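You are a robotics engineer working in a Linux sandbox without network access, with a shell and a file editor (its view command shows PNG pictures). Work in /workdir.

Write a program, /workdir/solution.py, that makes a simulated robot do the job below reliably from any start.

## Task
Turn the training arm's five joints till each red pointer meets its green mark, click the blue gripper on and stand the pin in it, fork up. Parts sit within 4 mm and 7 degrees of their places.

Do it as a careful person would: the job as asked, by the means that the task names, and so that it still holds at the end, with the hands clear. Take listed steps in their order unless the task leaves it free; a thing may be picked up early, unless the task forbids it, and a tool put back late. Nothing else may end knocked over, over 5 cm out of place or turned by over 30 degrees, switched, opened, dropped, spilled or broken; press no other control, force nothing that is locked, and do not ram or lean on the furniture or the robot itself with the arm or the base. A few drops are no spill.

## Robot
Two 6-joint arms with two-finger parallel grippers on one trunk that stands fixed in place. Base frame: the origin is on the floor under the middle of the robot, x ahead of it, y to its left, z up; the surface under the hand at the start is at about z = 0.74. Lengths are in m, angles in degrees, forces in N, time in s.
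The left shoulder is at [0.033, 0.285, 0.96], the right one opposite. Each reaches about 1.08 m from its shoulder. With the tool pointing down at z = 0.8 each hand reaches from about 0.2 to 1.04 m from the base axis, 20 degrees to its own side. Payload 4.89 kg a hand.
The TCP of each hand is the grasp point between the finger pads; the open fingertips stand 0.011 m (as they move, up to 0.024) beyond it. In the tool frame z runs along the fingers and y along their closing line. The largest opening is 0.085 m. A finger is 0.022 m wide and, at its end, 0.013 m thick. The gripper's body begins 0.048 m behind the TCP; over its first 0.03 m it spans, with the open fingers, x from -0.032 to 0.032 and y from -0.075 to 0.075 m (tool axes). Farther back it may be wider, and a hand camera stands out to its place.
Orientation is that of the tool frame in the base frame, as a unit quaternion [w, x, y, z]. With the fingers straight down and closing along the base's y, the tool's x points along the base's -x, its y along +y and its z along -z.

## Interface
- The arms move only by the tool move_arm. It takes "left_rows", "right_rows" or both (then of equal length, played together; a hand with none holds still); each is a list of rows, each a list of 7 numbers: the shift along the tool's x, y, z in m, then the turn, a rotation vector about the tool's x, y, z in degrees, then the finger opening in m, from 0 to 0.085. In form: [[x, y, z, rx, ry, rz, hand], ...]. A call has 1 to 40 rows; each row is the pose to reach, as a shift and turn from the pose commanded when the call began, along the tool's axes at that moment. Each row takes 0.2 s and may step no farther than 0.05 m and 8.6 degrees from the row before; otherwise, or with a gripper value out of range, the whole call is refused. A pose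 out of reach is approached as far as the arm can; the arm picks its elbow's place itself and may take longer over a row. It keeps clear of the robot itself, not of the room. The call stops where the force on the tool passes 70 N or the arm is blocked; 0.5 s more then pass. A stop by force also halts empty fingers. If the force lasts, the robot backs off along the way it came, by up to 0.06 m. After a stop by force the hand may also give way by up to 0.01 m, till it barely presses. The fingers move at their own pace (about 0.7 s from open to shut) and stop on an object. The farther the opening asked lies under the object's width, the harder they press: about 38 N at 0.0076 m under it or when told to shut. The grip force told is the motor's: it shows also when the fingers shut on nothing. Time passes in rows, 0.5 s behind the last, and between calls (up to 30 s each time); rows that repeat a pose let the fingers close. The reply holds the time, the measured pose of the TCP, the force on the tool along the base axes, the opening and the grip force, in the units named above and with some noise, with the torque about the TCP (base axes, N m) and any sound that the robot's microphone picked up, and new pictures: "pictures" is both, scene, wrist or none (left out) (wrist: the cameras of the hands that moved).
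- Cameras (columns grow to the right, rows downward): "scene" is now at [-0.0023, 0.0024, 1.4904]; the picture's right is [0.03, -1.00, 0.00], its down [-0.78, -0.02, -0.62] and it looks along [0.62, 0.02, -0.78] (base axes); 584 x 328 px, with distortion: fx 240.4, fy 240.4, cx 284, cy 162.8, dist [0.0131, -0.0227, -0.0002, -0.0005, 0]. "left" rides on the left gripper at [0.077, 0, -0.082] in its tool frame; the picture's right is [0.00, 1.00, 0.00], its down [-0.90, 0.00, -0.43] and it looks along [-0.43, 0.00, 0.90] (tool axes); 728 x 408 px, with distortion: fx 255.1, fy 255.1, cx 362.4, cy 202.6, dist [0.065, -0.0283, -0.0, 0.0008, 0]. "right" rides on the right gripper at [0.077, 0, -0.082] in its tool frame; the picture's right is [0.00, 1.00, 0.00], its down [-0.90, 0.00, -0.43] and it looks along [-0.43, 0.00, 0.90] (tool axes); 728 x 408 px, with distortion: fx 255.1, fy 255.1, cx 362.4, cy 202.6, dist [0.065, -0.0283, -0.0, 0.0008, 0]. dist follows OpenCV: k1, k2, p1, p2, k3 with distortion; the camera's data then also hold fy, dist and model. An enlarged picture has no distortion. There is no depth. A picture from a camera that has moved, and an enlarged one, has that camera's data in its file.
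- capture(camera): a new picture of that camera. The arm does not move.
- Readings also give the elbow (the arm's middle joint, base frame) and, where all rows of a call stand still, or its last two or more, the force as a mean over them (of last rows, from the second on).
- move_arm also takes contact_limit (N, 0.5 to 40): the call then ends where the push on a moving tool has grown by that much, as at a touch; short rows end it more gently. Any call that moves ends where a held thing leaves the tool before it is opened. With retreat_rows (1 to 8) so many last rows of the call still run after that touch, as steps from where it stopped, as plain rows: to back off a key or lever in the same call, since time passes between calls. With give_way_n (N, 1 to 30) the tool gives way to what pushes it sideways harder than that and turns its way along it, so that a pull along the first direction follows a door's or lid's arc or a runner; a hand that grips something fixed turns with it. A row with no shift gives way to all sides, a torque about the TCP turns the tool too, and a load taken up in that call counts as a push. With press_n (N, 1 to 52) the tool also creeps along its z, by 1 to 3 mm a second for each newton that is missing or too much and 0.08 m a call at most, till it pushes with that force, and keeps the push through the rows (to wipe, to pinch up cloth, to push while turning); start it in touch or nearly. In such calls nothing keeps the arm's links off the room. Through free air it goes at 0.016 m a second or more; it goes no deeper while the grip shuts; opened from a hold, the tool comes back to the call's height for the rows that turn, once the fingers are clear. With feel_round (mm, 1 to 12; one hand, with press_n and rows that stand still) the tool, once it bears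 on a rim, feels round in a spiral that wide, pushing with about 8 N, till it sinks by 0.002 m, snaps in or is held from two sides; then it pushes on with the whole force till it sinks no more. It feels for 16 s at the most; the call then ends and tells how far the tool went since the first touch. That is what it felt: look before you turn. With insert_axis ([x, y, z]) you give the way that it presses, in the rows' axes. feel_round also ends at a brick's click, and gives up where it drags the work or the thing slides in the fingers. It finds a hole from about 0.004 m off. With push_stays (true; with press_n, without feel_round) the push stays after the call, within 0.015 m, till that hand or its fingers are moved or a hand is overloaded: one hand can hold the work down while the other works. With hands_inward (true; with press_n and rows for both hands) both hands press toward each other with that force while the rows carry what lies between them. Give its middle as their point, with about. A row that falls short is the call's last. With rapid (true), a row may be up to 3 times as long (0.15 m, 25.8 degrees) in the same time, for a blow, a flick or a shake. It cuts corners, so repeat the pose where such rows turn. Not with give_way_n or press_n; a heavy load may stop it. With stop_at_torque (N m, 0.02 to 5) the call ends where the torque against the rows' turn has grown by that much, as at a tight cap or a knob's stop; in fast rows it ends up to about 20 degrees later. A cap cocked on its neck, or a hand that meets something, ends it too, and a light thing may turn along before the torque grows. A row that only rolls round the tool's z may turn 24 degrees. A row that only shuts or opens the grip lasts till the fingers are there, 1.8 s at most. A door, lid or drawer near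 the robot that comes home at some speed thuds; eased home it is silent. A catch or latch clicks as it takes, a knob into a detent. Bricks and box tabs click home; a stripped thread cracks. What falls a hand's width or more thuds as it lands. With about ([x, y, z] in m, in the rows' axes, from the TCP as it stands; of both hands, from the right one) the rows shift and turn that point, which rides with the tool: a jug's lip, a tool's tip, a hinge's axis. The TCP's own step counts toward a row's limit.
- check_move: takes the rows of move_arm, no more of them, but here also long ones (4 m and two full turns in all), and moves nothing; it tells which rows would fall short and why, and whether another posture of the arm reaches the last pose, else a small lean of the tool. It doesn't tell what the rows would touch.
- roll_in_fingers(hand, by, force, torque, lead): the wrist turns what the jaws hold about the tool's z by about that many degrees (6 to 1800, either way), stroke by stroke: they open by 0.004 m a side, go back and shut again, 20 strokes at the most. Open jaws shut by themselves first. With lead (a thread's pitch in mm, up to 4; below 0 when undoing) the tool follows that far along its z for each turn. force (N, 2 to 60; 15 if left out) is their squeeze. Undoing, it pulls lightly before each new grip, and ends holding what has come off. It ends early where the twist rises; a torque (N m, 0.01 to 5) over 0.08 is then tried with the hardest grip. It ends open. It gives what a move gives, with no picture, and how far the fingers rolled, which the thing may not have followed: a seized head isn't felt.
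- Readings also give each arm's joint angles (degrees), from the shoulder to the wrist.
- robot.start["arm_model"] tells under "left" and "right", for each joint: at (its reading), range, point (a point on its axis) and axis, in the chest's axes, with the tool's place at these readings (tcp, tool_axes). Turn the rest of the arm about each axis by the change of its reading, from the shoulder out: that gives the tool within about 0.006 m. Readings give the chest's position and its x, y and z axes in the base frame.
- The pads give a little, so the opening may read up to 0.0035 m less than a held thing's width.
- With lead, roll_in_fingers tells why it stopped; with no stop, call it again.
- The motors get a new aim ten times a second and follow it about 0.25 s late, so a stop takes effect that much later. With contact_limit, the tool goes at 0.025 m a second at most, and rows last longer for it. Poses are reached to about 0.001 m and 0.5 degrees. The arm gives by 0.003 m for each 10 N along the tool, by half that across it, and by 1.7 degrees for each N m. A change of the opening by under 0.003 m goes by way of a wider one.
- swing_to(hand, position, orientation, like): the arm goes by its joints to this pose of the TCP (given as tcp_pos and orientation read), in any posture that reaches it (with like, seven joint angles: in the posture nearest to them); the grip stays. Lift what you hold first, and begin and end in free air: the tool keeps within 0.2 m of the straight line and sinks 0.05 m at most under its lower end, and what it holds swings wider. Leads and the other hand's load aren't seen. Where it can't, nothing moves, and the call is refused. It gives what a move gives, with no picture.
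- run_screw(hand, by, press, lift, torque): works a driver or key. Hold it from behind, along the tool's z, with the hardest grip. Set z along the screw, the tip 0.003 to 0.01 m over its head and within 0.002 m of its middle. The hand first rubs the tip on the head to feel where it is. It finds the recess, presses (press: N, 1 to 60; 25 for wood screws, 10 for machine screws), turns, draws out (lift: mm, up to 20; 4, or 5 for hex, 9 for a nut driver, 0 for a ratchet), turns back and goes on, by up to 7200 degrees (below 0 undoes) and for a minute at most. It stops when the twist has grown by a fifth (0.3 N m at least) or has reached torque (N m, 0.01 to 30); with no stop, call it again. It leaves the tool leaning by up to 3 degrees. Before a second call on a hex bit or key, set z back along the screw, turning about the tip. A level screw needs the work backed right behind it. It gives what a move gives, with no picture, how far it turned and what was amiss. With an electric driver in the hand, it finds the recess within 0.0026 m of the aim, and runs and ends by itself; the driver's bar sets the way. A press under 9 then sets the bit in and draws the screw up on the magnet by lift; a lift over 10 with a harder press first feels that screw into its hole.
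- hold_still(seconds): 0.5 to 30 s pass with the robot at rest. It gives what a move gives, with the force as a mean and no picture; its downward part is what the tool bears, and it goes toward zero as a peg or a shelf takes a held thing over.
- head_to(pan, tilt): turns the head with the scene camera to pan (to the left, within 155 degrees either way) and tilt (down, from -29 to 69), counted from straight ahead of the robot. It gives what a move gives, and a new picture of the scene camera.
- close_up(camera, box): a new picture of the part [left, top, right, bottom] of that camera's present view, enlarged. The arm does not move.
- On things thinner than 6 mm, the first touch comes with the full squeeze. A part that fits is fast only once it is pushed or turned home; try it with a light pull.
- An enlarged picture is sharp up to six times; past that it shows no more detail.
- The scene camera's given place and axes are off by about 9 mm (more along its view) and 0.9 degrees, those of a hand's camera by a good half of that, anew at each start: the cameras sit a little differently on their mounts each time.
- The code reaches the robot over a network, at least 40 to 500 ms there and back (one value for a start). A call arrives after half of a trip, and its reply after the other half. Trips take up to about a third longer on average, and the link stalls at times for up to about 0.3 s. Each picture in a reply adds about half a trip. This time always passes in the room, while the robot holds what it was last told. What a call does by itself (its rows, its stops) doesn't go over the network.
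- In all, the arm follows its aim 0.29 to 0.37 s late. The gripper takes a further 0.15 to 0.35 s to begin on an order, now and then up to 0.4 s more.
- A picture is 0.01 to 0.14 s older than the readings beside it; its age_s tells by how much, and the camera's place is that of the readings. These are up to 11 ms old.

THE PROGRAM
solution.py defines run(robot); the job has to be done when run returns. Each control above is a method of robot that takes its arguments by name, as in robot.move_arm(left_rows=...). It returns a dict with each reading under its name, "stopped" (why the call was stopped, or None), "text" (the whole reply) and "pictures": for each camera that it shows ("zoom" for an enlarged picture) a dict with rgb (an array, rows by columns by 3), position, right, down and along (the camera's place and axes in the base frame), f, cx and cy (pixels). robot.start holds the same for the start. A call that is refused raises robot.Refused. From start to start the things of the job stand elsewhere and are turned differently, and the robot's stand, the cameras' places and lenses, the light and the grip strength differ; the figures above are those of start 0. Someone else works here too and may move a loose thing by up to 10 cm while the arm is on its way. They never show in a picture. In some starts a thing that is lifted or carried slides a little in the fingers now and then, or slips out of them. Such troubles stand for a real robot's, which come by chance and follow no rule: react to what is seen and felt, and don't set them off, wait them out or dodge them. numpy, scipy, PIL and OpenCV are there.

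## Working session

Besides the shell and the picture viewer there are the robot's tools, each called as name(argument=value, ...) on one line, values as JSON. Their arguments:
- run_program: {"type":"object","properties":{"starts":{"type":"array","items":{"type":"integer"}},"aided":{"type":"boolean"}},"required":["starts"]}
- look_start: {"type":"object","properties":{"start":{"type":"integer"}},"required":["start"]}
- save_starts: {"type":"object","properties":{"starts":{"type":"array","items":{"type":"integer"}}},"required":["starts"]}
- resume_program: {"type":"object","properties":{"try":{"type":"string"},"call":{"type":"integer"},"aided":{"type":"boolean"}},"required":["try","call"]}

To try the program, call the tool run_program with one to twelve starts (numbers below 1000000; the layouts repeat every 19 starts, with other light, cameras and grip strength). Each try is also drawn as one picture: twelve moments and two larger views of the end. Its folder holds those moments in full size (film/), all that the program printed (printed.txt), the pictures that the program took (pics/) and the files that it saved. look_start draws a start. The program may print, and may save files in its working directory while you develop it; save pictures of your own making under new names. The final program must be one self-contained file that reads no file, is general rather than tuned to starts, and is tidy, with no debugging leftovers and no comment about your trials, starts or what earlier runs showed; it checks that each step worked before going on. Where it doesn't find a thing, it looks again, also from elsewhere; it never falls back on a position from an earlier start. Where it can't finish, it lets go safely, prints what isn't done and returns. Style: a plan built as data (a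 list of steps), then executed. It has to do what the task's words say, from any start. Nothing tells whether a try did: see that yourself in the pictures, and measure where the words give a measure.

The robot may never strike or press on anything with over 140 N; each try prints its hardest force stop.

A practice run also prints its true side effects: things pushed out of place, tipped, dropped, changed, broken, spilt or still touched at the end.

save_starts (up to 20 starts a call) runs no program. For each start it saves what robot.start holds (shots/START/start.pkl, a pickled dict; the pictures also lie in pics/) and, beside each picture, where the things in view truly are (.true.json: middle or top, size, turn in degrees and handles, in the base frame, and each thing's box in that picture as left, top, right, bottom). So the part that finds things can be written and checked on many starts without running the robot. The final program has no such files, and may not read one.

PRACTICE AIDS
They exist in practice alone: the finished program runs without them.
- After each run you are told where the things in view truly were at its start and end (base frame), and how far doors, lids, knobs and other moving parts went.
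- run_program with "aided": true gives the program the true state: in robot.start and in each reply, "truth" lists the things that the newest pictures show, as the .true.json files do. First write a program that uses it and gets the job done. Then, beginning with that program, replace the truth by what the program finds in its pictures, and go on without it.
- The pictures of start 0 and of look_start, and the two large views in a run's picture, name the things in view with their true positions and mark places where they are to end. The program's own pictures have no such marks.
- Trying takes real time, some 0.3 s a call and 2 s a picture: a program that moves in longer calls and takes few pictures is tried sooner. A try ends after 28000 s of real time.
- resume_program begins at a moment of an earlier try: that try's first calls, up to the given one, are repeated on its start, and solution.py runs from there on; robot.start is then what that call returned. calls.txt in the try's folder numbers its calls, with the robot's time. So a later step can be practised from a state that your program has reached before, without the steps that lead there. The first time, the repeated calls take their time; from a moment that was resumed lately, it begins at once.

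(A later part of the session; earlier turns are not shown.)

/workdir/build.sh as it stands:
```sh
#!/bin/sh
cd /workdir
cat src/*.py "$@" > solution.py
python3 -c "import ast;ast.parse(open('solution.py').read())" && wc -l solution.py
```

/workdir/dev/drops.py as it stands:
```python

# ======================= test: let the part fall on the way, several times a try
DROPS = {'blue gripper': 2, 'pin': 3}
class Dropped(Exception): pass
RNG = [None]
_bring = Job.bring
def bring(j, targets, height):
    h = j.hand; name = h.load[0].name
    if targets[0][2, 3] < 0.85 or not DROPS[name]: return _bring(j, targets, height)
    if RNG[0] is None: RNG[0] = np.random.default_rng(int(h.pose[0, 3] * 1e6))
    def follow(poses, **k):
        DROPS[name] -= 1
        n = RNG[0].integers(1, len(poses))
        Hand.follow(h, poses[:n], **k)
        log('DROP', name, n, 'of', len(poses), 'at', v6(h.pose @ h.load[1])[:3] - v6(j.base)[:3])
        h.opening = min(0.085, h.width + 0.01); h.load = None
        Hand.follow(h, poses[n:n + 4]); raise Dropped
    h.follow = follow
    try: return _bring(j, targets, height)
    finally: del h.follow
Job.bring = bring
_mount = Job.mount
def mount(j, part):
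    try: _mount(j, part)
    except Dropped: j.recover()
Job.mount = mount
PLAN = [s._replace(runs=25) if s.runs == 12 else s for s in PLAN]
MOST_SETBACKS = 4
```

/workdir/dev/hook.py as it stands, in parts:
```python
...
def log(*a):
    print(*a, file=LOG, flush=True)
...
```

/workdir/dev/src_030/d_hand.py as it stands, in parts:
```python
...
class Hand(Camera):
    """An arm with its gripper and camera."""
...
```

```bash
cd /workdir && grep -E '^(==|FOUND|again|PRINT|sight|near seat|grip|angles)' runs/030_start58/log.txt | sed -n '/stand the pin/,$p' | cut -c1-170; echo; for d in runs/030_*; do echo $d $(grep 'near seat pin' $d/log.txt | tail -1); done; echo;  grep -E '^(==|FOUND|again|PRINT|sight|near seat|grip|   S|SET)' runs/030_start73/log.txt | sed -n '/click the/,/stand the/p' | cut -c1-220
```

```text
== 19 stand the pin in the gripper t 455.9 cpu 38 call 243
FOUND pin [484.4 246.4 777.1] axis [0. 0. 1.] true None t 464.1
again [484.5 246.4 777.1] axis [0. 0. 1.]
grip right tilt 0 w 0.018 0.0176 F [-0.3 -1.2  0.2] [ 48.  52.  67. 118.  90.  37.]
sight held [ 0.3   2.56 -5.21  1.12 -0.14  6.98] support 0.79 w 0.0171 28
PRINT While trying to stand the pin in the gripper: the pin slid in the fingers.
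== 20 read the joints t 515.3 cpu 46 call 273
near seat blue gripper [-0.4   0.07  0.08  0.94  0.13  0.05]
near seat blue gripper [-0.4   0.07  0.08  0.94  0.13  0.05]
angles [ 0.17 -0.14  0.21 -0.04  0.8 ] offset 0.7 support [0.63 0.82 0.72 0.79 0.68 0.76] 1 29 30
== 21 stand the pin in the gripper t 520.3 cpu 49 call 278
sight held [-0.19 -0.11 -0.11 -0.    0.04  0.52] support 0.77 w 0.0171 31
sight held [ 0.16 -0.03 -0.14 -0.   -0.01 -0.39] support 0.82 w 0.0171 32
sight held [-0.1  -0.18 -0.08 -0.01 -0.03 -2.66] support 0.81 w 0.0171 33
== 22 read the joints t 587.5 cpu 53 call 315
near seat pin [-0.57 -0.12 -0.06 -0.26 -0.02  0.78]
near seat pin [-0.57 -0.12 -0.06 -0.26 -0.02  0.78]
angles [ 0.24  0.01  0.51 -0.22  0.9 ] offset 1.1 support [0.6  0.79 0.59 0.7  0.59 0.34] 1 34 35
== 23 take the hands clear t 593.9 cpu 57 call 321
PRINT Done: the pointers are on their marks, the gripper is on and the pin stands in it.

runs/030_start58 near seat pin [-0.57 -0.12 -0.06 -0.26 -0.02 0.78]
runs/030_start61 near seat pin [ 0.02 0.14 0.04 0.05 0.1 -0.05]
runs/030_start62 near seat pin [-0.02 -0.26 0.2 0.1 -0.07 -0.94]
runs/030_start64 near seat pin [-0.11 -0.04 -0.28 -0.14 -0.02 -2.89]
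runs/030_start67 near seat pin [ 0.03 -0.01 -0.36 -0.2 -0.01 -1.03]
runs/030_start68 near seat pin [-0.51 0.06 -0.33 -0.44 -0.04 0.08]
runs/030_start69 near seat pin [-0.1 0.17 -0.18 -0.29 -0.13 0.69]
runs/030_start70 near seat pin [-0.06 0.11 -0.15 -0.12 0.03 -2.53]
runs/030_start72 near seat pin [-0.76 -0.31 0.12 -0.24 0.13 1.08]
runs/030_start73 near seat pin [-0.34 -0.23 -0.28 -0.08 0.25 -1.58]
runs/030_start74 near seat pin [-0.04 -0.04 -0.61 -0.09 -0.08 -2.55]
runs/030_start75 near seat pin [-0.75 -0.2 0.08 -0.3 0.16 -2.2 ]

== 17 click the blue gripper on t 377.5 cpu 28 call 193
FOUND blue gripper [ 371.5 -135.6  756.2] axis [0. 0. 1.] true None t 386.3
again [ 370.6 -135.   756.2] axis [0. 0. 1.]
grip right tilt 15 w 0.025 0.0248 F [-0.8  0.6  0.3] [ 33.  21. 132. 150. 105. 103.]
   STOPPED stopped in row 33 (right hand): the held thing left the tool; the commanded pose is now the measured one [-0.1  0.3  0.6]
   SHORT right 47 [ 435.24  -18.4   994.63 -119.09  119.32   15.8 ] [ 351.   -103.6   814.1  -114.64  124.89   15.72] [ 21.2   9.4 140.8 155.6  76.7 -63.3] t: 441.7 | left_tcp_pos: [0.3611, 0.5483, 1.1704] | left_orienta
PRINT While trying to click the blue gripper on: the blue gripper slipped out of the fingers.
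== 18 read the joints t 447.1 cpu 40 call 225
== 19 click the blue gripper on t 456.1 cpu 42 call 231
FOUND blue gripper [ 342.9 -106.4  756.2] axis [0. 0. 1.] true None t 464.4
again [ 342.1 -106.3  756.2] axis [0. 0. 1.]
grip right tilt 0 w 0.025 0.0252 F [ 2.1 -0.5  0.7] [ 29.  18. 137. 155.  90. -16.]
sight held [-1.09 -0.35 -5.17 -0.17  0.99  0.12] support 0.90 w 0.0249 25
PRINT While trying to click the blue gripper on: the blue gripper slid in the fingers.
== 20 read the joints t 524.9 cpu 52 call 263
== 21 click the blue gripper on t 541.9 cpu 57 call 269
sight held [ 0.36 -0.05  0.1  -0.01 -0.   -0.  ] support 0.87 w 0.0249 28
sight held [-0.14  0.05 -0.02  0.    0.   -0.02] support 0.88 w 0.0249 29
sight held [ 0.06 -0.03 -0.05 -0.   -0.   -0.01] support 0.91 w 0.0249 30
== 22 read the joints t 607.4 cpu 61 call 302
near seat blue gripper [-0.07  0.49  0.05  0.94  0.13 -0.05]
near seat blue gripper [-0.07  0.49  0.05  0.94  0.13 -0.05]
== 23 stand the pin in the gripper t 616.2 cpu 63 call 308
```

```bash
cd /workdir && sed -i "s/^DROPS = .*/DROPS = {'blue gripper': 1, 'pin': 1}/; s/^MOST_SETBACKS = 4/MOST_SETBACKS = 3/" dev/drops.py && ./build.sh dev/hook.py dev/drops.py
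```

```text
1947 solution.py
```

run_program(starts=[1007,1009,1011,1012,1014,1017,1020,1023], aided=true)

```text
start 1007: the program ran to its end; ended at 806 s after 830 calls; force stops 0; side effects: none; picture: runs/031_start1007/film.png
truly, at the start (base frame, m): sample clevis pin middle [0.475, 0.222, 0.778], turned -94.0 degrees; blue gripper middle [0.586, -0.254, 0.759], turned -133.0 degrees; training arm forearm middle [0.677, 0.128, 0.908], turned to -60.0 degrees (shut -60.0, open 0.0); training arm wrist middle [0.69, 0.196, 0.875], turned to 120.0 degrees (shut 120.0, open 0.0); training arm flange middle [0.717, 0.221, 0.854], turned to 90.0 degrees (shut 90.0, open 0.0); training arm upper link middle [0.647, 0.041, 0.888], turned to 60.0 degrees (shut 60.0, open 0.0); training arm turret middle [0.654, -0.009, 0.807], turned to -45.0 degrees (shut -45.0, open 0.0); black pin block middle [0.475, 0.222, 0.749], turned -118.0 degrees; leaflet middle [0.872, -0.298, 0.873], turned -79.0 degrees
truly, at the end (base frame, m): sample clevis pin middle [0.475, 0.222, 0.778], turned -94.0 degrees; blue gripper middle [0.442, -0.076, 0.752], turned 103.0 degrees
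truly, parts that move: training arm forearm turns from -60 (shut) to 0 (open) degrees: -60 at the start, -60 to 0.2 on the way, 0.2 at the end; training arm wrist turns from 120 (shut) to 0 (open) degrees: 120 at the start, -0.1 to 120.2 on the way, -0.1 at the end; training arm flange turns from 90 (shut) to 0 (open) degrees: 90 at the start, 0.4 to 90.3 on the way, 0.4 at the end; training arm upper link turns from 60 (shut) to 0 (open) degrees: 60 at the start, -0.2 to 60.2 on the way, -0.1 at the end; training arm turret turns from -45 (shut) to 0 (open) degrees: -45 at the start, -45.1 to 1 on the way, -0.4 at the end
While trying to click the blue gripper on: row 1 steps farther than a row can; nothing moved.
While trying to click the blue gripper on: the blue gripper slipped out of the fingers.
While trying to click the blue gripper on: the left hand has no free way.
Not done: click the blue gripper on; stand the pin in the gripper.

start 1009: the program ran to its end; ended at 972 s after 1246 calls; force stops 0; side effects: none; picture: runs/031_start1009/film.png
truly, at the start (base frame, m): sample clevis pin middle [0.642, 0.145, 0.778], turned -37.0 degrees; blue gripper middle [0.555, 0.006, 0.759], turned -12.0 degrees; training arm upper link middle [0.597, -0.059, 0.888], turned to 60.0 degrees (shut 60.0, open 0.0); training arm turret middle [0.604, -0.109, 0.807], turned to -45.0 degrees (shut -45.0, open 0.0); training arm forearm middle [0.627, 0.028, 0.908], turned to -60.0 degrees (shut -60.0, open 0.0); training arm wrist middle [0.64, 0.096, 0.875], turned to 120.0 degrees (shut 120.0, open 0.0); training arm flange middle [0.667, 0.121, 0.854], turned to 90.0 degrees (shut 90.0, open 0.0); black pin block middle [0.642, 0.145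, 0.749], turned -61.0 degrees; leaflet middle [0.805, -0.328, 0.873], turned -90.0 degrees
truly, at the end (base frame, m): sample clevis pin middle [0.489, 0.265, 0.749], turned -11.0 degrees; blue gripper middle [0.485, -0.067, 0.956], turned -90.0 degrees; gold cover disc middle [0.475, 0.6, 0.744], turned -90.0 degrees; black pin block middle [0.642, 0.145, 0.749], turned -61.0 degrees; training arm wrist middle [0.484, -0.067, 0.886], turned to -0.4 degrees (shut 120.0, open 0.0); training arm flange middle [0.485, -0.067, 0.929], turned to -0.0 degrees (shut 90.0, open 0.0)
truly, parts that move: training arm upper link turns from 60 (shut) to 0 (open) degrees: 60 at the start, 0 to 60.1 on the way, -0 at the end; training arm turret turns from -45 (shut) to 0 (open) degrees: -45 at the start, -45.1 to 1.2 on the way, 0.1 at the end; training arm forearm turns from -60 (shut) to 0 (open) degrees: -60 at the start, -60 to 0.2 on the way, 0.2 at the end; training arm wrist turns from 120 (shut) to 0 (open) degrees: 120 at the start, -0.5 to 120.1 on the way, -0.4 at the end; training arm flange turns from 90 (shut) to 0 (open) degrees: 90 at the start, 0 to 90.5 on the way, -0 at the end
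While trying to click the blue gripper on: the blue gripper is no longer where it was.
While trying to stand the pin in the gripper: there is no room to bring the pin where it should go.
While trying to stand the pin in the gripper: there is no room to bring the pin where it should go.
While trying to stand the pin in the gripper: there is no room to bring the pin where it should go.
While clearing the hands: there is no room to bring the pin where it should go.
While clearing the hands: the pin slipped out of the fingers.
Not done: stand the pin in the gripper; take the hands clear.

start 1011: the program ran to its end; ended at 769 s after 423 calls; force stops 0; side effects: none; picture: runs/031_start1011/film.png
truly, at the start (base frame, m): sample clevis pin middle [0.845, 0.104, 0.778], turned -48.0 degrees; blue gripper middle [0.718, -0.394, 0.759], turned 9.0 degrees; training arm wrist middle [0.84, 0.046, 0.875], turned to 120.0 degrees (shut 120.0, open 0.0); training arm forearm middle [0.827, -0.022, 0.908], turned to -60.0 degrees (shut -60.0, open 0.0); training arm flange middle [0.867, 0.072, 0.854], turned to 90.0 degrees (shut 90.0, open 0.0); training arm upper link middle [0.797, -0.109, 0.888], turned to 60.0 degrees (shut 60.0, open 0.0); black pin block middle [0.845, 0.104, 0.749], turned -72.0 degrees; leaflet middle [0.988, -0.417, 0.873], turned -104.0 degrees; training arm turret middle [0.804, -0.159, 0.807], turned to -45.0 degrees (shut -45.0, open 0.0)
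truly, at the end (base frame, m): sample clevis pin middle [0.686, -0.116, 0.993], turned -88.0 degrees; blue gripper middle [0.685, -0.116, 0.956], turned -89.0 degrees
truly, parts that move: training arm wrist turns from 120 (shut) to 0 (open) degrees: 120 at the start, -0.1 to 120.2 on the way, -0 at the end; training arm forearm turns from -60 (shut) to 0 (open) degrees: -60 at the start, -60 to 0.3 on the way, 0.3 at the end; training arm flange turns from 90 (shut) to 0 (open) degrees: 90 at the start, -0.3 to 90.4 on the way, -0.1 at the end; training arm upper link turns from 60 (shut) to 0 (open) degrees: 60 at the start, -0.4 to 60.3 on the way, -0.2 at the end; training arm turret turns from -45 (shut) to 0 (open) degrees: -45 at the start, -45 to 1.4 on the way, 0.1 at the end
While trying to click the blue gripper on: row 1 steps farther than a row can; nothing moved.
Done: the pointers are on their marks, the gripper is on and the pin stands in it.

start 1012: the program ran to its end; ended at 7116 s after 7329 calls; force stops 0; side effects: arm pin on the floor; picture: runs/031_start1012/film.png
truly, at the start (base frame, m): sample clevis pin middle [0.303, 0.033, 0.778], turned -40.0 degrees; blue gripper middle [0.413, -0.237, 0.759], turned -4.0 degrees; training arm forearm middle [0.477, 0.028, 0.908], turned to -60.0 degrees (shut -60.0, open 0.0); training arm wrist middle [0.49, 0.096, 0.875], turned to 120.0 degrees (shut 120.0, open 0.0); training arm flange middle [0.517, 0.122, 0.854], turned to 90.0 degrees (shut 90.0, open 0.0); training arm upper link middle [0.447, -0.059, 0.888], turned to 60.0 degrees (shut 60.0, open 0.0); leaflet middle [0.642, -0.393, 0.873], turned -103.0 degrees; training arm turret middle [0.454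, -0.109, 0.807], turned to -45.0 degrees (shut -45.0, open 0.0); black pin block middle [0.303, 0.033, 0.749], turned -64.0 degrees
truly, at the end (base frame, m): blue gripper middle [0.335, -0.066, 0.956], turned 90.0 degrees
truly, parts that move: training arm forearm turns from -60 (shut) to 0 (open) degrees: -60 at the start, -60 to 0.3 on the way, -0 at the end; training arm wrist turns from 120 (shut) to 0 (open) degrees: 120 at the start, -0.3 to 120.2 on the way, -0 at the end; training arm flange turns from 90 (shut) to 0 (open) degrees: 90 at the start, -0.4 to 90.5 on the way, 0.2 at the end; training arm upper link turns from 60 (shut) to 0 (open) degrees: 60 at the start, -0.3 to 60.2 on the way, -0.2 at the end; training arm turret turns from -45 (shut) to 0 (open) degrees: -45 at the start, -45.1 to 0.9 on the way, -0.2 at the end
While trying to click the blue gripper on: the blue gripper slipped out of the fingers.
While trying to click the blue gripper on: the blue gripper slipped out of the fingers.
While trying to stand the pin in the gripper: the pin is not to be seen.
While trying to stand the pin in the gripper: the pin is not to be seen.
While trying to stand the pin in the gripper: the pin is not to be seen.
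Not done: stand the pin in the gripper.

start 1014: the program ran to its end; ended at 782 s after 421 calls; force stops 0; side effects: none; picture: runs/031_start1014/film.png
truly, at the start (base frame, m): sample clevis pin middle [0.35, 0.236, 0.778], turned -93.0 degrees; blue gripper middle [0.339, -0.167, 0.759], turned 23.0 degrees; training arm flange middle [0.567, 0.171, 0.854], turned to 90.0 degrees (shut 90.0, open 0.0); training arm wrist middle [0.54, 0.146, 0.875], turned to 120.0 degrees (shut 120.0, open 0.0); leaflet middle [0.66, -0.25, 0.873], turned -100.0 degrees; training arm forearm middle [0.527, 0.078, 0.908], turned to -60.0 degrees (shut -60.0, open 0.0); training arm upper link middle [0.497, -0.009, 0.888], turned to 60.0 degrees (shut 60.0, open 0.0); training arm turret middle [0.504, -0.059, 0.807], turned to -45.0 degrees (shut -45.0, open 0.0); black pin block middle [0.35, 0.236, 0.749], turned -117.0 degrees
truly, at the end (base frame, m): sample clevis pin middle [0.385, -0.015, 0.992], turned -91.0 degrees; blue gripper middle [0.385, -0.016, 0.955], turned -89.0 degrees
truly, parts that move: training arm flange turns from 90 (shut) to 0 (open) degrees: 90 at the start, 0.1 to 90.4 on the way, 0.1 at the end; training arm wrist turns from 120 (shut) to 0 (open) degrees: 120 at the start, -0.1 to 120.2 on the way, 0.2 at the end; training arm forearm turns from -60 (shut) to 0 (open) degrees: -60 at the start, -60 to 0.7 on the way, 0.7 at the end; training arm upper link turns from 60 (shut) to 0 (open) degrees: 60 at the start, -0.4 to 60.2 on the way, -0.1 at the end; training arm turret turns from -45 (shut) to 0 (open) degrees: -45 at the start, -45 to 1.3 on the way, 0.2 at the end
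Done: the pointers are on their marks, the gripper is on and the pin stands in it.

start 1017: the program ran to its end; ended at 874 s after 425 calls; force stops 0; side effects: none; picture: runs/031_start1017/film.png
truly, at the start (base frame, m): sample clevis pin middle [0.527, 0.072, 0.778], turned -50.0 degrees; blue gripper middle [0.52, -0.268, 0.759], turned 174.0 degrees; training arm wrist middle [0.54, 0.096, 0.875], turned to 120.0 degrees (shut 120.0, open 0.0); training arm forearm middle [0.527, 0.028, 0.908], turned to -60.0 degrees (shut -60.0, open 0.0); training arm flange middle [0.567, 0.121, 0.854], turned to 90.0 degrees (shut 90.0, open 0.0); leaflet middle [0.747, -0.276, 0.873], turned -90.0 degrees; training arm upper link middle [0.497, -0.059, 0.888], turned to 60.0 degrees (shut 60.0, open 0.0); black pin block middle [0.527, 0.072, 0.749], turned -74.0 degrees; training arm turret middle [0.504, -0.109, 0.807], turned to -45.0 degrees (shut -45.0, open 0.0)
truly, at the end (base frame, m): sample clevis pin middle [0.385, -0.066, 0.993], turned 89.0 degrees; blue gripper middle [0.385, -0.066, 0.955], turned 91.0 degrees; gold cover disc middle [0.375, 0.6, 0.744], turned -90.0 degrees
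truly, parts that move: training arm wrist turns from 120 (shut) to 0 (open) degrees: 120 at the start, -0.2 to 120.2 on the way, 0.2 at the end; training arm forearm turns from -60 (shut) to 0 (open) degrees: -60 at the start, -60 to 0.9 on the way, 0.4 at the end; training arm flange turns from 90 (shut) to 0 (open) degrees: 90 at the start, 0 to 90.1 on the way, 0 at the end; training arm upper link turns from 60 (shut) to 0 (open) degrees: 60 at the start, -0.5 to 60.2 on the way, -0.2 at the end; training arm turret turns from -45 (shut) to 0 (open) degrees: -45 at the start, -45.1 to 1.3 on the way, 0.1 at the end
Done: the pointers are on their marks, the gripper is on and the pin stands in it.

start 1020: the program ran to its end; ended at 1114 s after 545 calls; force stops 0; side effects: none; picture: runs/031_start1020/film.png
truly, at the start (base frame, m): sample clevis pin middle [0.441, 0.218, 0.778], turned -53.0 degrees; blue gripper middle [0.454, -0.16, 0.759], turned -91.0 degrees; training arm forearm middle [0.577, 0.078, 0.908], turned to -60.0 degrees (shut -60.0, open 0.0); training arm wrist middle [0.59, 0.146, 0.875], turned to 120.0 degrees (shut 120.0, open 0.0); training arm flange middle [0.617, 0.171, 0.854], turned to 90.0 degrees (shut 90.0, open 0.0); training arm upper link middle [0.547, -0.009, 0.888], turned to 60.0 degrees (shut 60.0, open 0.0); leaflet middle [0.769, -0.247, 0.873], turned -92.0 degrees; training arm turret middle [0.554, -0.059, 0.807], turned to -45.0 degrees (shut -45.0, open 0.0); black pin block middle [0.441, 0.218, 0.749], turned -77.0 degrees
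truly, at the end (base frame, m): sample clevis pin middle [0.441, 0.218, 0.778], turned -53.0 degrees; blue gripper middle [0.576, -0.127, 0.76], turned 63.0 degrees; gold cover disc middle [0.425, 0.65, 0.744], turned -90.0 degrees
truly, parts that move: training arm forearm turns from -60 (shut) to 0 (open) degrees: -60 at the start, -60 to 0.3 on the way, 0.3 at the end; training arm wrist turns from 120 (shut) to 0 (open) degrees: 120 at the start, 0.1 to 120.2 on the way, 0.2 at the end; training arm flange turns from 90 (shut) to 0 (open) degrees: 90 at the start, 0.2 to 90.4 on the way, 0.2 at the end; training arm upper link turns from 60 (shut) to 0 (open) degrees: 60 at the start, -0.3 to 60 on the way, -0.2 at the end; training arm turret turns from -45 (shut) to 0 (open) degrees: -45 at the start, -45.1 to 1.2 on the way, 0.1 at the end
While trying to click the blue gripper on: the blue gripper is not to be seen.
While trying to click the blue gripper on: the blue gripper is not to be seen.
While trying to click the blue gripper on: the blue gripper is not to be seen.
Not done: click the blue gripper on; stand the pin in the gripper.

start 1023: the program ran to its end; ended at 1939 s after 1986 calls; force stops 0; side effects: none; picture: runs/031_start1023/film.png
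truly, at the start (base frame, m): sample clevis pin middle [0.566, 0.211, 0.778], turned -42.0 degrees; blue gripper middle [0.371, -0.135, 0.759], turned 110.0 degrees; training arm wrist middle [0.59, 0.146, 0.875], turned to 120.0 degrees (shut 120.0, open 0.0); training arm flange middle [0.617, 0.171, 0.854], turned to 90.0 degrees (shut 90.0, open 0.0); leaflet middle [0.734, -0.22, 0.873], turned -111.0 degrees; training arm forearm middle [0.577, 0.078, 0.908], turned to -60.0 degrees (shut -60.0, open 0.0); black pin block middle [0.566, 0.211, 0.749], turned -66.0 degrees; training arm turret middle [0.554, -0.059, 0.807], turned to -45.0 degrees (shut -45.0, open 0.0); training arm upper link middle [0.547, -0.009, 0.888], turned to 60.0 degrees (shut 60.0, open 0.0)
truly, at the end (base frame, m): sample clevis pin middle [0.374, 0.079, 0.749], turned -83.0 degrees; blue gripper middle [0.435, -0.018, 0.955], turned 90.0 degrees; gold cover disc middle [0.425, 0.65, 0.744], turned -90.0 degrees
truly, parts that move: training arm wrist turns from 120 (shut) to 0 (open) degrees: 120 at the start, -0.9 to 120.2 on the way, -0.9 at the end; training arm flange turns from 90 (shut) to 0 (open) degrees: 90 at the start, -0 to 90.1 on the way, -0 at the end; training arm forearm turns from -60 (shut) to 0 (open) degrees: -60 at the start, -60 to 0.5 on the way, 0.5 at the end; training arm turret turns from -45 (shut) to 0 (open) degrees: -45 at the start, -45 to 1 on the way, 0 at the end; training arm upper link turns from 60 (shut) to 0 (open) degrees: 60 at the start, -0.3 to 60.2 on the way, -0.2 at the end
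While trying to stand the pin in the gripper: there is no room to bring the pin where it should go.
While trying to read the joints: the pin slipped out of the fingers.
While trying to stand the pin in the gripper: the pin slipped out of the fingers.
While trying to stand the pin in the gripper: the pin slipped out of the fingers.
Not done: stand the pin in the gripper.
```

```bash
cd /workdir; grep -h '^DROP' runs/031_*/log.txt | cut -c1-90; for s in 1007 1009; do echo; echo $s; grep -E '^(==|FOUND|again|PRINT|sight|grip|   S|SET|DROP|calib)' runs/031_start$s/log.txt | sed -n '/click the/,$p' | grep -v 'read the joints t' | cut -c1-200 | tail -32; done
```

```text
DROP blue gripper 31 of 38 at [-144.91 -138.26   39.5 ]
DROP blue gripper 12 of 34 at [-37.54 201.4   45.12]
DROP pin 5 of 15 at [ 27.24 233.69 119.29]
DROP blue gripper 33 of 35 at [-176.78  -14.07  188.06]
DROP pin 10 of 15 at [-120.09  124.06  215.55]
DROP blue gripper 16 of 29 at [-147.26 -115.91  200.46]
DROP pin 43 of 62 at [-179.26  175.68   33.31]
DROP blue gripper 20 of 38 at [-208.43  -77.89   40.13]
DROP pin 5 of 20 at [-120.13  219.19   30.17]
DROP blue gripper 9 of 35 at [  36.07 -157.74  173.17]
DROP pin 3 of 13 at [-14.09 171.31 112.19]
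DROP blue gripper 9 of 18 at [-161.98 -101.05  194.38]
DROP blue gripper 5 of 13 at [-167.76  -28.77  130.85]
DROP pin 8 of 15 at [-28.36 175.41 186.55]

1007
== 17 click the blue gripper on t 301.7 cpu 37 call 173
FOUND blue gripper [ 586.9 -253.8  757.5] axis [0. 0. 1.] true [0.586, -0.254, 0.759] t 310.3
again [ 586.6 -254.   757.5] axis [0. 0. 1.]
grip right tilt 0 w 0.025 0.0248 F [-0.3  0.3  0.6] [  4.  30. 115. 145.  90. -44.]
   STOPPED stopped in row 15 (right hand): the held thing left the tool; the commanded pose is now the measured one [0.6 0.7 0. ]
   SHORT right 31 [ 470.92  -30.68  933.79 -127.34 -127.2    -0.03] [ 510.2  -147.9   806.8    48.7   173.05   -0.36] [ 16.6  22.4 118.6 141.   90.3  47.9] t: 352.0 | left_tcp_pos: [0.3609, 0.5503, 1.
DROP blue gripper 31 of 38 at [-144.91 -138.26   39.5 ]
PRINT While trying to click the blue gripper on: row 1 steps farther than a row can; nothing moved.
== 19 click the blue gripper on t 363.0 cpu 51 call 209
FOUND blue gripper [ 542.6 -177.7  757.5] axis [0. 0. 1.] true [0.542, -0.178, 0.759] t 371.9
again [ 541.7 -177.8  757.5] axis [0. 0. 1.]
grip right tilt 0 w 0.025 0.0247 F [-0.6 -0.9 -0.1] [ 12.  28. 117. 145.  90.  20.]
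   STOPPED stopped in row 23 (right hand): the held thing left the tool; the commanded pose is now the measured one [-1.4 -0.3 -0.2]
   SHORT right 34 [ 535.43   34.5   994.1  -127.15 -127.31   -0.11] [450.6  -49.8  820.6  127.2  127.2    0.18] [ 29.1  22.  116.1 138.3  90.1 119.1] t: 414.2 | left_tcp_pos: [0.3606, 0.5503, 1.1697] 
PRINT While trying to click the blue gripper on: the blue gripper slipped out of the fingers.
== 21 click the blue gripper on t 427.6 cpu 64 call 246
FOUND blue gripper [442.7 -75.9 751.1] axis [-0.97 -0.22  0.  ] true [0.442, -0.076, 0.752] t 457.0
calibrated left [655.13  -9.75 739.91   0.     0.     0.25] [-0.51 -0.06  0.2  -0.19  0.52] [-0.86  2.05 15.24  0.55  0.01  0.11]
PRINT While trying to click the blue gripper on: the left hand has no free way.
PRINT Not done: click the blue gripper on; stand the pin in the gripper.

1009
== 19 click the blue gripper on t 367.9 cpu 52 call 225
FOUND blue gripper [511.2  67.1 758.2] axis [0. 0. 1.] true [0.511, 0.067, 0.759] t 374.8
calibrated left [ 605.12 -110.25  739.76    0.      0.      0.15] [-0.    0.    0.1  -0.43  0.06] [ 3.96 -0.04 -8.36  0.04 -0.18  0.01]
again [511.   67.2 758.2] axis [0. 0. 1.]
grip left tilt 0 w 0.025 0.0249 F [ 0.8 -0.3  1. ] [ 24.  31. 112. 143.  90.  16.]
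DROP blue gripper 12 of 34 at [-37.54 201.4   45.12]
== 21 click the blue gripper on t 447.7 cpu 71 call 280
FOUND blue gripper [573.8  84.9 758.4] axis [0. 0. 1.] true [0.573, 0.085, 0.759] t 456.4
again [573.4  85.1 758.4] axis [0. 0. 1.]
grip right tilt 0 w 0.025 0.025 F [ 0.1 -0.5 -0.5] [ 34.  46.  84. 130.  90. -19.]
sight held [ 0.22  0.33  0.23 -0.    0.01 -0.01] support 0.88 w 0.025 33
sight held [-1.    0.24 -2.24 -0.03  0.03 -0.06] support 0.91 w 0.025 34
sight held [ 0.04  0.15  0.08 -0.01  0.   -0.01] support 0.91 w 0.025 35
== 23 stand the pin in the gripper t 559.2 cpu 87 call 348
FOUND pin [643.3 145.2 777.5] axis [0. 0. 1.] true [0.642, 0.145, 0.778] t 566.7
again [642.7 145.5 777.5] axis [0. 0. 1.]
grip right tilt 0 w 0.018 0.0176 F [1.6 1.4 0.5] [ 35.  55.  61. 116.  90. -20.]
DROP pin 5 of 15 at [ 27.24 233.69 119.29]
== 25 stand the pin in the gripper t 618.2 cpu 101 call 384
FOUND pin [607.8  52.2 748.5] axis [-0.58 -0.81  0.  ] true [0.607, 0.052, 0.749] t 656.3
again [607.3  52.  749.4] axis [-0.57 -0.82 -0.01]
grip left tilt 1 w 0.018 0.0175 F [ 0.3  0.3 -0.2] [  23.   40.   96.  136.   91. -102.]
PRINT While trying to stand the pin in the gripper: there is no room to bring the pin where it should go.
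== 27 stand the pin in the gripper t 949.3 cpu 297 call 1231
PRINT While trying to stand the pin in the gripper: there is no room to bring the pin where it should go.
== 29 stand the pin in the gripper t 956.3 cpu 299 call 1237
PRINT While trying to stand the pin in the gripper: there is no room to bring the pin where it should go.
PRINT While clearing the hands: there is no room to bring the pin where it should go.
   STOPPED stopped in row 21 (left hand): the held thing left the tool; the commanded pose is now the measured one [-0.2 -0.1  0.4]
   SHORT left 45 [ 360.  550. 1170.    0.  180.    0.] [516.   363.8  851.2    0.88 175.95   7.4 ] [ -7.6   9.3 129.7 143.5  94.2  -8.3] t: 970.9 | left_tcp_pos: [0.516, 0.3638, 0.8512] | left_orienta
PRINT While clearing the hands: the pin slipped out of the fingers.
PRINT Not done: stand the pin in the gripper; take the hands clear.
```

```bash
cd /workdir && cat dev/resume.py dev/st.py; for s in 1023 1020; do echo; echo $s; grep -E '^(==|FOUND|again|PRINT|sight|grip|   S|SET|DROP|calib)' runs/031_start$s/log.txt | sed -n '/click the/,$p' | grep -v 'read the joints t' | cut -c1-200 | tail -24; done; sed -n '384,400p' runs/031_start1009/calls.txt | cut -c1-200
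```

```text
"""python3 dev/resume.py 017_start5 6 [extra.py ...] : build a solution that goes on from that step"""
import sys,pickle,base64,zlib,subprocess
raw=open(f'/workdir/runs/{sys.argv[1]}/state_{sys.argv[2]}.pkl','rb').read()
open('/tmp/state.py','w').write('\nSTATE = %r\n'%base64.b64encode(zlib.compress(raw)).decode())
subprocess.run(['/workdir/build.sh','dev/hook.py','/tmp/state.py',*sys.argv[3:]])
print('call',pickle.loads(raw)['calls'])
"""load a saved state offline: j = state('022_start18', 34)"""
exec(open('/workdir/dev/lib.py').read())
PARTS = {p.name: p for p in (GRIPPER, PIN)}
def unplain(v):
    if isinstance(v, tuple) and len(v) == 2 and isinstance(v[0], str) and v[0] == '#view':
        d = v[1]; P = d['pose']
        return View(dict(rgb=cv2.imdecode(d['jpg'], 1), f=d['f'], cx=d['c'][0], cy=d['c'][1], position=P[:3, 3], right=P[:3, 0], down=P[:3, 1], along=P[:3, 2]), np.zeros(6))
    if isinstance(v, tuple) and len(v) == 2 and isinstance(v[0], str) and v[0][0] == '#': return PARTS[v[1]] if v[0] == '#part' else Solid(*v[1])
    if isinstance(v, (list, tuple)): return type(v)(unplain(x) for x in v)
    if isinstance(v, dict): return {k: unplain(x) for k, x in v.items()}
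    return v
def state(run,n):
    s=pickle.load(open(f'/workdir/runs/{run}/state_{n}.pkl','rb'))
    def make(cls,d):
        o=cls.__new__(cls); o.__dict__.update(unplain(d)); o.robot=None; return o
    j=make(Job,s['job']); j.head=make(Head,s['head']); j.hands=[make(Hand,h) for h in s['hands']]; j.hand=j.hands[s['hand']]
    return j
Hand.allowed=lambda *a:True
def pics_at(run,place,j,most=0.3,first=0):
    """hand close-ups centred on a place"""
    out=[]
    for f in sorted(glob.glob(f'/workdir/runs/{run}/pics/*_zoom.json'),key=lambda f:int(f.split('/')[-1].split('_')[0])):
        p=json.load(open(f)); l=moved(inv(camera_pose(p)),place)
        if int(f.split('/')[-1].split('_')[0])<first or not 0<l[2]<most: continue
        px=l[:2]/l[2]*p['f']+(p['cx'],p['cy'])
        if norm(px-(364,204))<120: out.append(f.replace('.json','.png'))
    return out

1023
FOUND pin [450.4 140.4 747.7] axis [0.02 1.   0.  ] true [0.45, 0.14, 0.749] t 1105.6
calibrated left [555.34 -60.48 740.33   0.     0.     0.03] [ 0.01 -0.15  0.33 -0.88  0.39] [ 0.06  2.65 -7.01  0.24 -0.07  0.21]
again [449.9 139.8 749.9] axis [ 0.02  1.   -0.02]
grip left tilt 31 w 0.018 0.0169 F [-0.4  1.  -0.9] [  1.  24. 138. 161.  59.  89.]
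PRINT While trying to stand the pin in the gripper: there is no room to bring the pin where it should go.
   STOPPED stopped in row 20 (left hand): the held thing left the tool; the commanded pose is now the measured one [-0.7  0.   0.5]
   SHORT left 28 [ 370.98  -55.62 1057.18    0.    147.52    0.  ] [374.6   71.2  940.6   -6.71 150.87  -2.5 ] [ 40.7   0.2 133.7 157.  108.   42.1] t: 1214.1 | left_tcp_pos: [0.3746, 0.0712, 0.9406] 
PRINT While trying to read the joints: the pin slipped out of the fingers.
== 29 stand the pin in the gripper t 1226.1 cpu 313 call 975
FOUND pin [392.5 180.1 749.3] axis [0.8 0.6 0. ] true [0.392, 0.18, 0.749] t 1271.0
again [392.7 179.9 748.2] axis [ 0.8   0.6  -0.01]
again [392.8 179.9 748.2] axis [ 0.8   0.6  -0.01]
grip right tilt 30 w 0.018 0.0172 F [-0.6  0.2  0.6] [48. 57. 57. 85. 85.  9.]
   STOPPED stopped in row 10 (right hand): the held thing left the tool; the commanded pose is now the measured one [ 0.1 -0.1  0.7]
   SHORT right 32 [ 453.08  -26.82 1043.09 -141.82   31.14   82.17] [ 446.6   140.8   842.4    92.38 -108.49  -25.98] [ 37.9  53.1  55.9  71.7  72.9 -48.9] t: 1341.3 | left_tcp_pos: [0.36, 0.5513, 1.1
PRINT While trying to stand the pin in the gripper: the pin slipped out of the fingers.
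== 31 stand the pin in the gripper t 1357.8 cpu 352 call 1038
FOUND pin [441.9 -85.  747.7] axis [0.99 0.11 0.  ] true [0.441, -0.086, 0.749] t 1414.1
again [441.4 -85.9 748.2] axis [ 0.99  0.12 -0.01]
grip right tilt 30 w 0.018 0.0175 F [ 1.2 -0.4  2.1] [ 34.  32. 140. 198. 103.  24.]
   STOPPED stopped in row 17 (right hand): the held thing left the tool; the commanded pose is now the measured one [ 0.3 -1.5 -0.6]
   SHORT right 69 [ 483.53  140.06  797.77 -173.86   -0.     46.59] [349.7   67.6  823.8   -8.57 150.54   2.34] [ 54.6  27.3 122.4 170.3 111.3  44.2] t: 1916.8 | left_tcp_pos: [0.3598, 0.5505, 1.1703]
PRINT While trying to stand the pin in the gripper: the pin slipped out of the fingers.
PRINT Not done: stand the pin in the gripper.

1020
== 17 click the blue gripper on t 391.9 cpu 38 call 193
FOUND blue gripper [ 454.9 -160.1  757.5] axis [0. 0. 1.] true [0.454, -0.16, 0.759] t 400.9
again [ 454.4 -159.5  757.5] axis [0. 0. 1.]
grip right tilt 30 w 0.025 0.0254 F [ 2.7  0.1 -0.4] [  0.  23. 138. 163.  60. -88.]
DROP blue gripper 9 of 18 at [-161.98 -101.05  194.38]
== 19 click the blue gripper on t 480.6 cpu 56 call 238
calibrated left [554.81 -60.02 739.89   0.     0.    -0.23] [ 0.16 -0.16  0.1   0.11  0.35] [-0.88 -0.2  -4.36 -0.45  0.31  0.64]
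PRINT While trying to click the blue gripper on: the blue gripper is not to be seen.
== 21 click the blue gripper on t 741.0 cpu 150 call 362
PRINT While trying to click the blue gripper on: the blue gripper is not to be seen.
== 23 click the blue gripper on t 918.8 cpu 213 call 454
PRINT While trying to click the blue gripper on: the blue gripper is not to be seen.
PRINT Not done: click the blue gripper on; stand the pin in the gripper.
384 618.5 s close_up
385 622.2 s check_move
386 626.5 s move_arm
387 627.5 s head_to
388 627.7 s close_up
389 627.8 s close_up
390 628.4 s close_up
391 629.6 s close_up
392 630.6 s close_up
393 633.3 s check_move
394 640.4 s move_arm
395 641.5 s hold_still
396 641.6 s close_up
397 649.2 s check_move
398 656.3 s move_arm
399 657.8 s check_move
400 658.2 s check_move
```

```bash
cd /workdir && cat > /tmp/x.py <<'EOF'

VERBOSE = True
MOST_SETBACKS = 1
_allowed = Hand.allowed
NREF=[0]
def allowed(h, stops):
    r = _allowed(h, stops)
    if not r:
        NREF[0]+=1
        log('   refused', h.name, h.joints.round(), '->', *[s.round() for s in stops])
        if NREF[0] > 25: raise SystemExit
    return r
Hand.allowed = allowed
EOF
python3 dev/resume.py 031_start1009 25 /tmp/x.py
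```

```text
1934 solution.py
call 384
```

resume_program(try="031_start1009", call=384, aided=true)

```text
start 1009: the program ran to its end; ended at 1460 s after 843 calls; force stops 0; side effects: none; picture: runs/032_start1009/film.png
truly, at the start (base frame, m): sample clevis pin middle [0.642, 0.145, 0.778], turned -37.0 degrees; blue gripper middle [0.555, 0.006, 0.759], turned -12.0 degrees; training arm upper link middle [0.597, -0.059, 0.888], turned to 60.0 degrees (shut 60.0, open 0.0); training arm turret middle [0.604, -0.109, 0.807], turned to -45.0 degrees (shut -45.0, open 0.0); training arm forearm middle [0.627, 0.028, 0.908], turned to -60.0 degrees (shut -60.0, open 0.0); training arm wrist middle [0.64, 0.096, 0.875], turned to 120.0 degrees (shut 120.0, open 0.0); training arm flange middle [0.667, 0.121, 0.854], turned to 90.0 degrees (shut 90.0, open 0.0); black pin block middle [0.642, 0.145, 0.749], turned -61.0 degrees; leaflet middle [0.805, -0.328, 0.873], turned -90.0 degrees
truly, at the end (base frame, m): sample clevis pin middle [0.484, -0.067, 0.992], turned -90.0 degrees; blue gripper middle [0.485, -0.067, 0.955], turned -89.0 degrees; gold cover disc middle [0.475, 0.6, 0.744], turned -90.0 degrees
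truly, parts that move: training arm upper link turns from 60 (shut) to 0 (open) degrees: 60 at the start, -0.1 to 60 on the way, -0 at the end; training arm turret turns from -45 (shut) to 0 (open) degrees: -45 at the start, -45.1 to 0.9 on the way, 0.1 at the end; training arm forearm turns from -60 (shut) to 0 (open) degrees: -60 at the start, -60 to 6.2 on the way, 0.4 at the end; training arm wrist turns from 120 (shut) to 0 (open) degrees: 120 at the start, -0.8 to 120.2 on the way, -0.3 at the end; training arm flange turns from 90 (shut) to 0 (open) degrees: 90 at the start, 0 to 90.6 on the way, 0.1 at the end
The pin does not sit in its place.
The blue gripper does not sit in its place.
left []
```

```bash
cd /workdir; grep -vE '^(match|   felt|changes)' runs/032_start1009/log.txt | awk '/^   at/{n++; if(n%4) next} {print}' | cut -c1-330 | head -90
```

```text
== 1 stand the pin in the gripper t 0 cpu 1 call 384
FOUND pin [635.4  68.6 748.5] axis [ 0.41 -0.91  0.  ] true [0.635, 0.069, 0.749] t 718.0
again [635.   68.3 749.6] axis [ 0.43 -0.9  -0.02]
grip left tilt 31 w 0.018 0.0168 F [1.1 0.4 1.1] [ 27.  55.  63.  92. 108. -33.]
sight held [-0.07 -0.   -0.16 -0.09  0.   -1.8 ] support 0.80 w 0.0168 31
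      seat [ 0.05 -0.35  0.05]
sight held [-0.04 -0.01 -0.1  -0.08  0.01  1.58] support 0.78 w 0.0168 32
      seat [ 0.59  0.1  -0.01]
sight held [-0.21  0.12  0.15 -0.02  0.01 -0.31] support 0.79 w 0.0168 33
      seat [ 0.91  0.03 -0.  ]
   at [ 0.4 -0.1 17. ] F [-0.5  0.  -0.8]
   at [ 0.7  0.8 12.4] F [ 0.   0.  -1.3]
   at [-0.2  0.6  8.5] F [-0.5  0.1 -0.6]
   at [0.4 0.4 5.5] F [ 0.7  0.4 -0.9]
   at [ 0.4 -0.4  1.6] F [ 0.1  0.6 -0.3]
   at [ 0.4 -0.3  0.3] F [ 0.2 -0.9 -0.7]
   heard ['heard: thud']
== 2 read the joints t 821.2 cpu 87 call 483
PRINT The pin does not sit in its place.
PRINT The blue gripper does not sit in its place.
angles [ 0.01  0.07  6.13 -0.18  0.89] offset 12.5 support [0.9  0.7  0.77 0.84 0.71 0.83] 3 34 35
== 3 turn the elbow to its mark t 844.2 cpu 105 call 499
grip right tilt 45 w 0.034 0.034 F [ 0.2 -0.2 -0.3] [ 39.  24. 132. 192. 120.  26.]
== 4 read the joints t 900.2 cpu 109 call 524
angles [-0.31  0.01  0.18 -0.18  0.89] offset 0.6 support [0.91 0.79 0.81 0.93 0.86 0.83] 1 36 37
== 5 click the blue gripper on t 905.2 cpu 110 call 530
FOUND blue gripper [ 482.6 -188.2  751.7] axis [0.2  0.98 0.  ] true [0.482, -0.188, 0.752] t 929.8
   check left hand would fall short: row 7, 8 (row 7: joint 6 at its end (1 is at the shoulder); short by 0.02 m and 36.0 degrees; another posture of the arm reaches the last pose)
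   refused left [-48. -26. 106.  79.  90. -48.] -> [  57.   45.  104.  184.  120. -144.] [  54.   52.   99.  187.  119. -147.]
   check left hand would fall short: row 7, 8 (row 7: joint 6 at its end (1 is at the shoulder); short by 0.022 m and 38.0 degrees; another posture of the arm reaches the last pose)
   refused left [-48. -26. 106.  79.  90. -48.] -> [  54.   39.  101.  163.  110. -142.] [  52.   47.   97.  167.  109. -144.]
   check left hand would fall short: row 9, 10 (row 9: joint 6 at its end (1 is at the shoulder); short by 0.029 m and 52.0 degrees; another posture of the arm reaches the last pose)
   refused left [-48. -26. 106.  79.  90. -48.] -> [  64.   61.   63.  148.  130. -124.] [  61.   67.   59.  151.  128. -128.]
   check left hand would fall short: row 9, 10 (row 9: joint 6 at its end (1 is at the shoulder); short by 0.026 m and 45.0 degrees; no clear posture reaches the last pose from here; it does with the tool turned by [-5.0, -11.0, -9.0] degrees about the base axes)
   refused left [-48. -26. 106.  79.  90. -48.] -> [  68.   69.   62.  164.  143. -129.] [  64.   74.   55.  167.  141. -134.]
   check left hand would fall short: row 9, 10 (row 9: joint 3 at its end (1 is at the shoulder); short by 0.15 m and 270.0 degrees; another posture of the arm reaches the last pose)
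   refused left [-48. -26. 106.  79.  90. -48.] -> [  63.   72.   55.  165.  141. -135.] [  60.   79.   47.  166.  139. -139.]
   check left hand would fall short: row 5, 6 (row 5: joint 6 at its end (1 is at the shoulder); short by 0.014 m and 26.0 degrees; another posture of the arm reaches the last pose)
   refused left [-48. -26. 106.  79.  90. -48.] -> [  23.   23.  113.  136.   90. -157.] [  23.   30.  115.  145.   90. -157.]
   check left hand would fall short: row 5, 6 (row 5: joint 6 at its end (1 is at the shoulder); short by 0.014 m and 28.0 degrees; another posture of the arm reaches the last pose)
   refused left [-48. -26. 106.  79.  90. -48.] -> [  27.   21.  124.  158.   97. -154.] [  26.   30.  123.  167.   97. -155.]
   check left hand would fall short: row 5, 6 (row 5: joint 6 at its end (1 is at the shoulder); short by 0.014 m and 28.0 degrees; another posture of the arm reaches the last pose)
   refused left [-48. -26. 106.  79.  90. -48.] -> [  32.   25.  133.  183.  105. -152.] [  30.   35.  129.  191.  104. -154.]
   check right hand would fall short: row 6, 7 (row 6: joint 6 at its end (1 is at the shoulder); short by 0.022 m and 40.0 degrees; another posture of the arm reaches the last pose)
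   refused right [-48. -26. 106.  80.  90. -48.] -> [  52.   41.  113.  186.  124. -137.] [  49.   48.  109.  190.  122. -141.]
   check left hand would fall short: row 5, 6 (row 5: joint 6 at its end (1 is at the shoulder); short by 0.014 m and 27.0 degrees; another posture of the arm reaches the last pose)
   refused left [-48. -26. 106.  79.  90. -48.] -> [  37.   36.  137.  211.  115. -152.] [  33.   44.  131.  216.  113. -155.]
again [ 482.4 -188.3  752.5] axis [ 0.2   0.98 -0.  ]
grip right tilt 45 w 0.042 0.0421 F [ 0.3 -0.4 -0.1] [-14.  30. 143. 170.  45.  88.]
sight held [ 0.01 -4.15  0.39  0.51 -0.02 -0.01] support 0.88 w 0.0421 50
   STOPPED stopped in row 12 (right hand): the force on the tool changed by as much as was asked; the commanded pose now lies on the row's line, as far along as  [-0.2  0.2  0.2]
   SHORT right 13 [ 520.42   89.73  767.85   -0.01 -134.38    0.15] [ 520.5    90.4   769.4    -0.   -134.61   -0.44] [29.3 60.5 54.2 73.3 69.4 21.4] t: 1128.3 | left_tcp_pos: [0.3598, 0.5489, 1.1712] | left_orientation: [0.002, 0.002, 1.0, -0.001] | left_contact_force: [-0.4, 0.1, 0.0] | left_moment: [-0.02, 0.01, -0.03] | left
SET ASIDE
== 6 click the blue gripper on t 1132.1 cpu 227 call 1007
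FOUND blue gripper [502.5  89.2 751.7] axis [-1.   -0.01  0.  ] true [0.502, 0.089, 0.752] t 1181.1
   check right hand would fall short: row 6, 7 (row 6: joint 6 at its end (1 is at the shoulder); short by 0.021 m and 39.0 degrees; another posture of the arm reaches the last pose)
   refused right [-47. -26. 105.  79.  90. -47.] -> [  53.   41.  113.  186.  124. -138.] [  49.   48.  109.  190.  122. -141.]
again [502.   89.1 752.8] axis [-1.  0. -0.]
grip left tilt 30 w 0.0418 0.0418 F [ 0.8 -1.2 -0.2] [ 29.  35. 130. 192. 104.  26.]
sight held [-0.5   0.84 -3.16  3.69  0.11 -0.09] support 0.89 w 0.0418 67
      seat [-0.06 -0.09 -0.  ]
sight held [ 0.25  0.1  -0.04  0.01 -0.01  0.05] support 0.90 w 0.0418 68
      seat [-0.35 -0.04 -0.  ]
sight held [ 0.04 -0.01 -0.02  0.01  0.02  0.02] support 0.91 w 0.0418 69
      seat [-0.17 -0.01 -0.  ]
   at [ 0.8  1.  11.6] F [ 0.7 -0.4  0.3]
   at [-0.  -0.2  6.9] F [-0.1 -0.6 -0.5]
   at [-0.2  0.3  2.8] F [0.3 1.1 0.5]
   at [-0.2 -0.5  1.6] F [-1.8 -0.8 -1.8]
   heard ['heard: snap']
== 7 read the joints t 1297.1 cpu 266 call 1134
near seat blue gripper [-0.36  0.65  0.06  0.84  0.28  0.09]
near seat blue gripper [-0.36  0.65  0.06  0.84  0.28  0.09]
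angles [-0.18 -0.08  0.15 -0.24  0.51] offset 0.3 support [0.87 0.68 0.75 0.89 0.73 0.8 ] 1 70 71
== 8 stand the pin in the gripper t 1308.5 cpu 268 call 1140
FOUND pin [492.6 316.3 748.8] axis [-0.99  0.13  0.  ] true [0.493, 0.317, 0.749] t 1335.3
again [492.8 316.8 748.9] axis [-0.99  0.13 -0.02]
grip right tilt 31 w 0.018 0.0171 F [-0.4  0.3 -0.6] [  59.   61.   62.  136.  118. -116.]
   check right hand would fall short: row 5, 6 (row 5: joint 6 at its end (1 is at the shoulder); short by 0.031 m and 110.0 degrees; another posture of the arm reaches the last pose)
   refused right [  59.   59.   61.  134.  118. -116.] -> [ 54.  11. 119. 150. 148.  67.] [ 48.  16. 121. 165. 145.  57.]
sight held [ 0.61  0.09 -0.38 -0.05 -0.11 -1.23] support 0.83 w 0.0171 80
      seat [ 0.16 -0.22 -0.04]
sight held [-0.07  0.12  0.25 -0.   -0.01  1.32] support 0.79 w 0.0171 81
      seat [ 0.01 -0.09 -0.03]
   at [-0.3 -0.3 18.5] F [ 0.   0.6 -0.2]
sight held [ 0.38  0.   -0.    0.    0.   -0.6 ] support 0.83 w 0.0171 82
      seat [ 0.09 -0.32 -0.07]
   at [ 0.1  0.4 13.8] F [-1.  -0.6  0.4]
   at [-0.7  0.1 10.3] F [0.3 0.1 0.2]
   at [0.1 0.3 6.7] F [ 0.1  0.2 -0.7]
```

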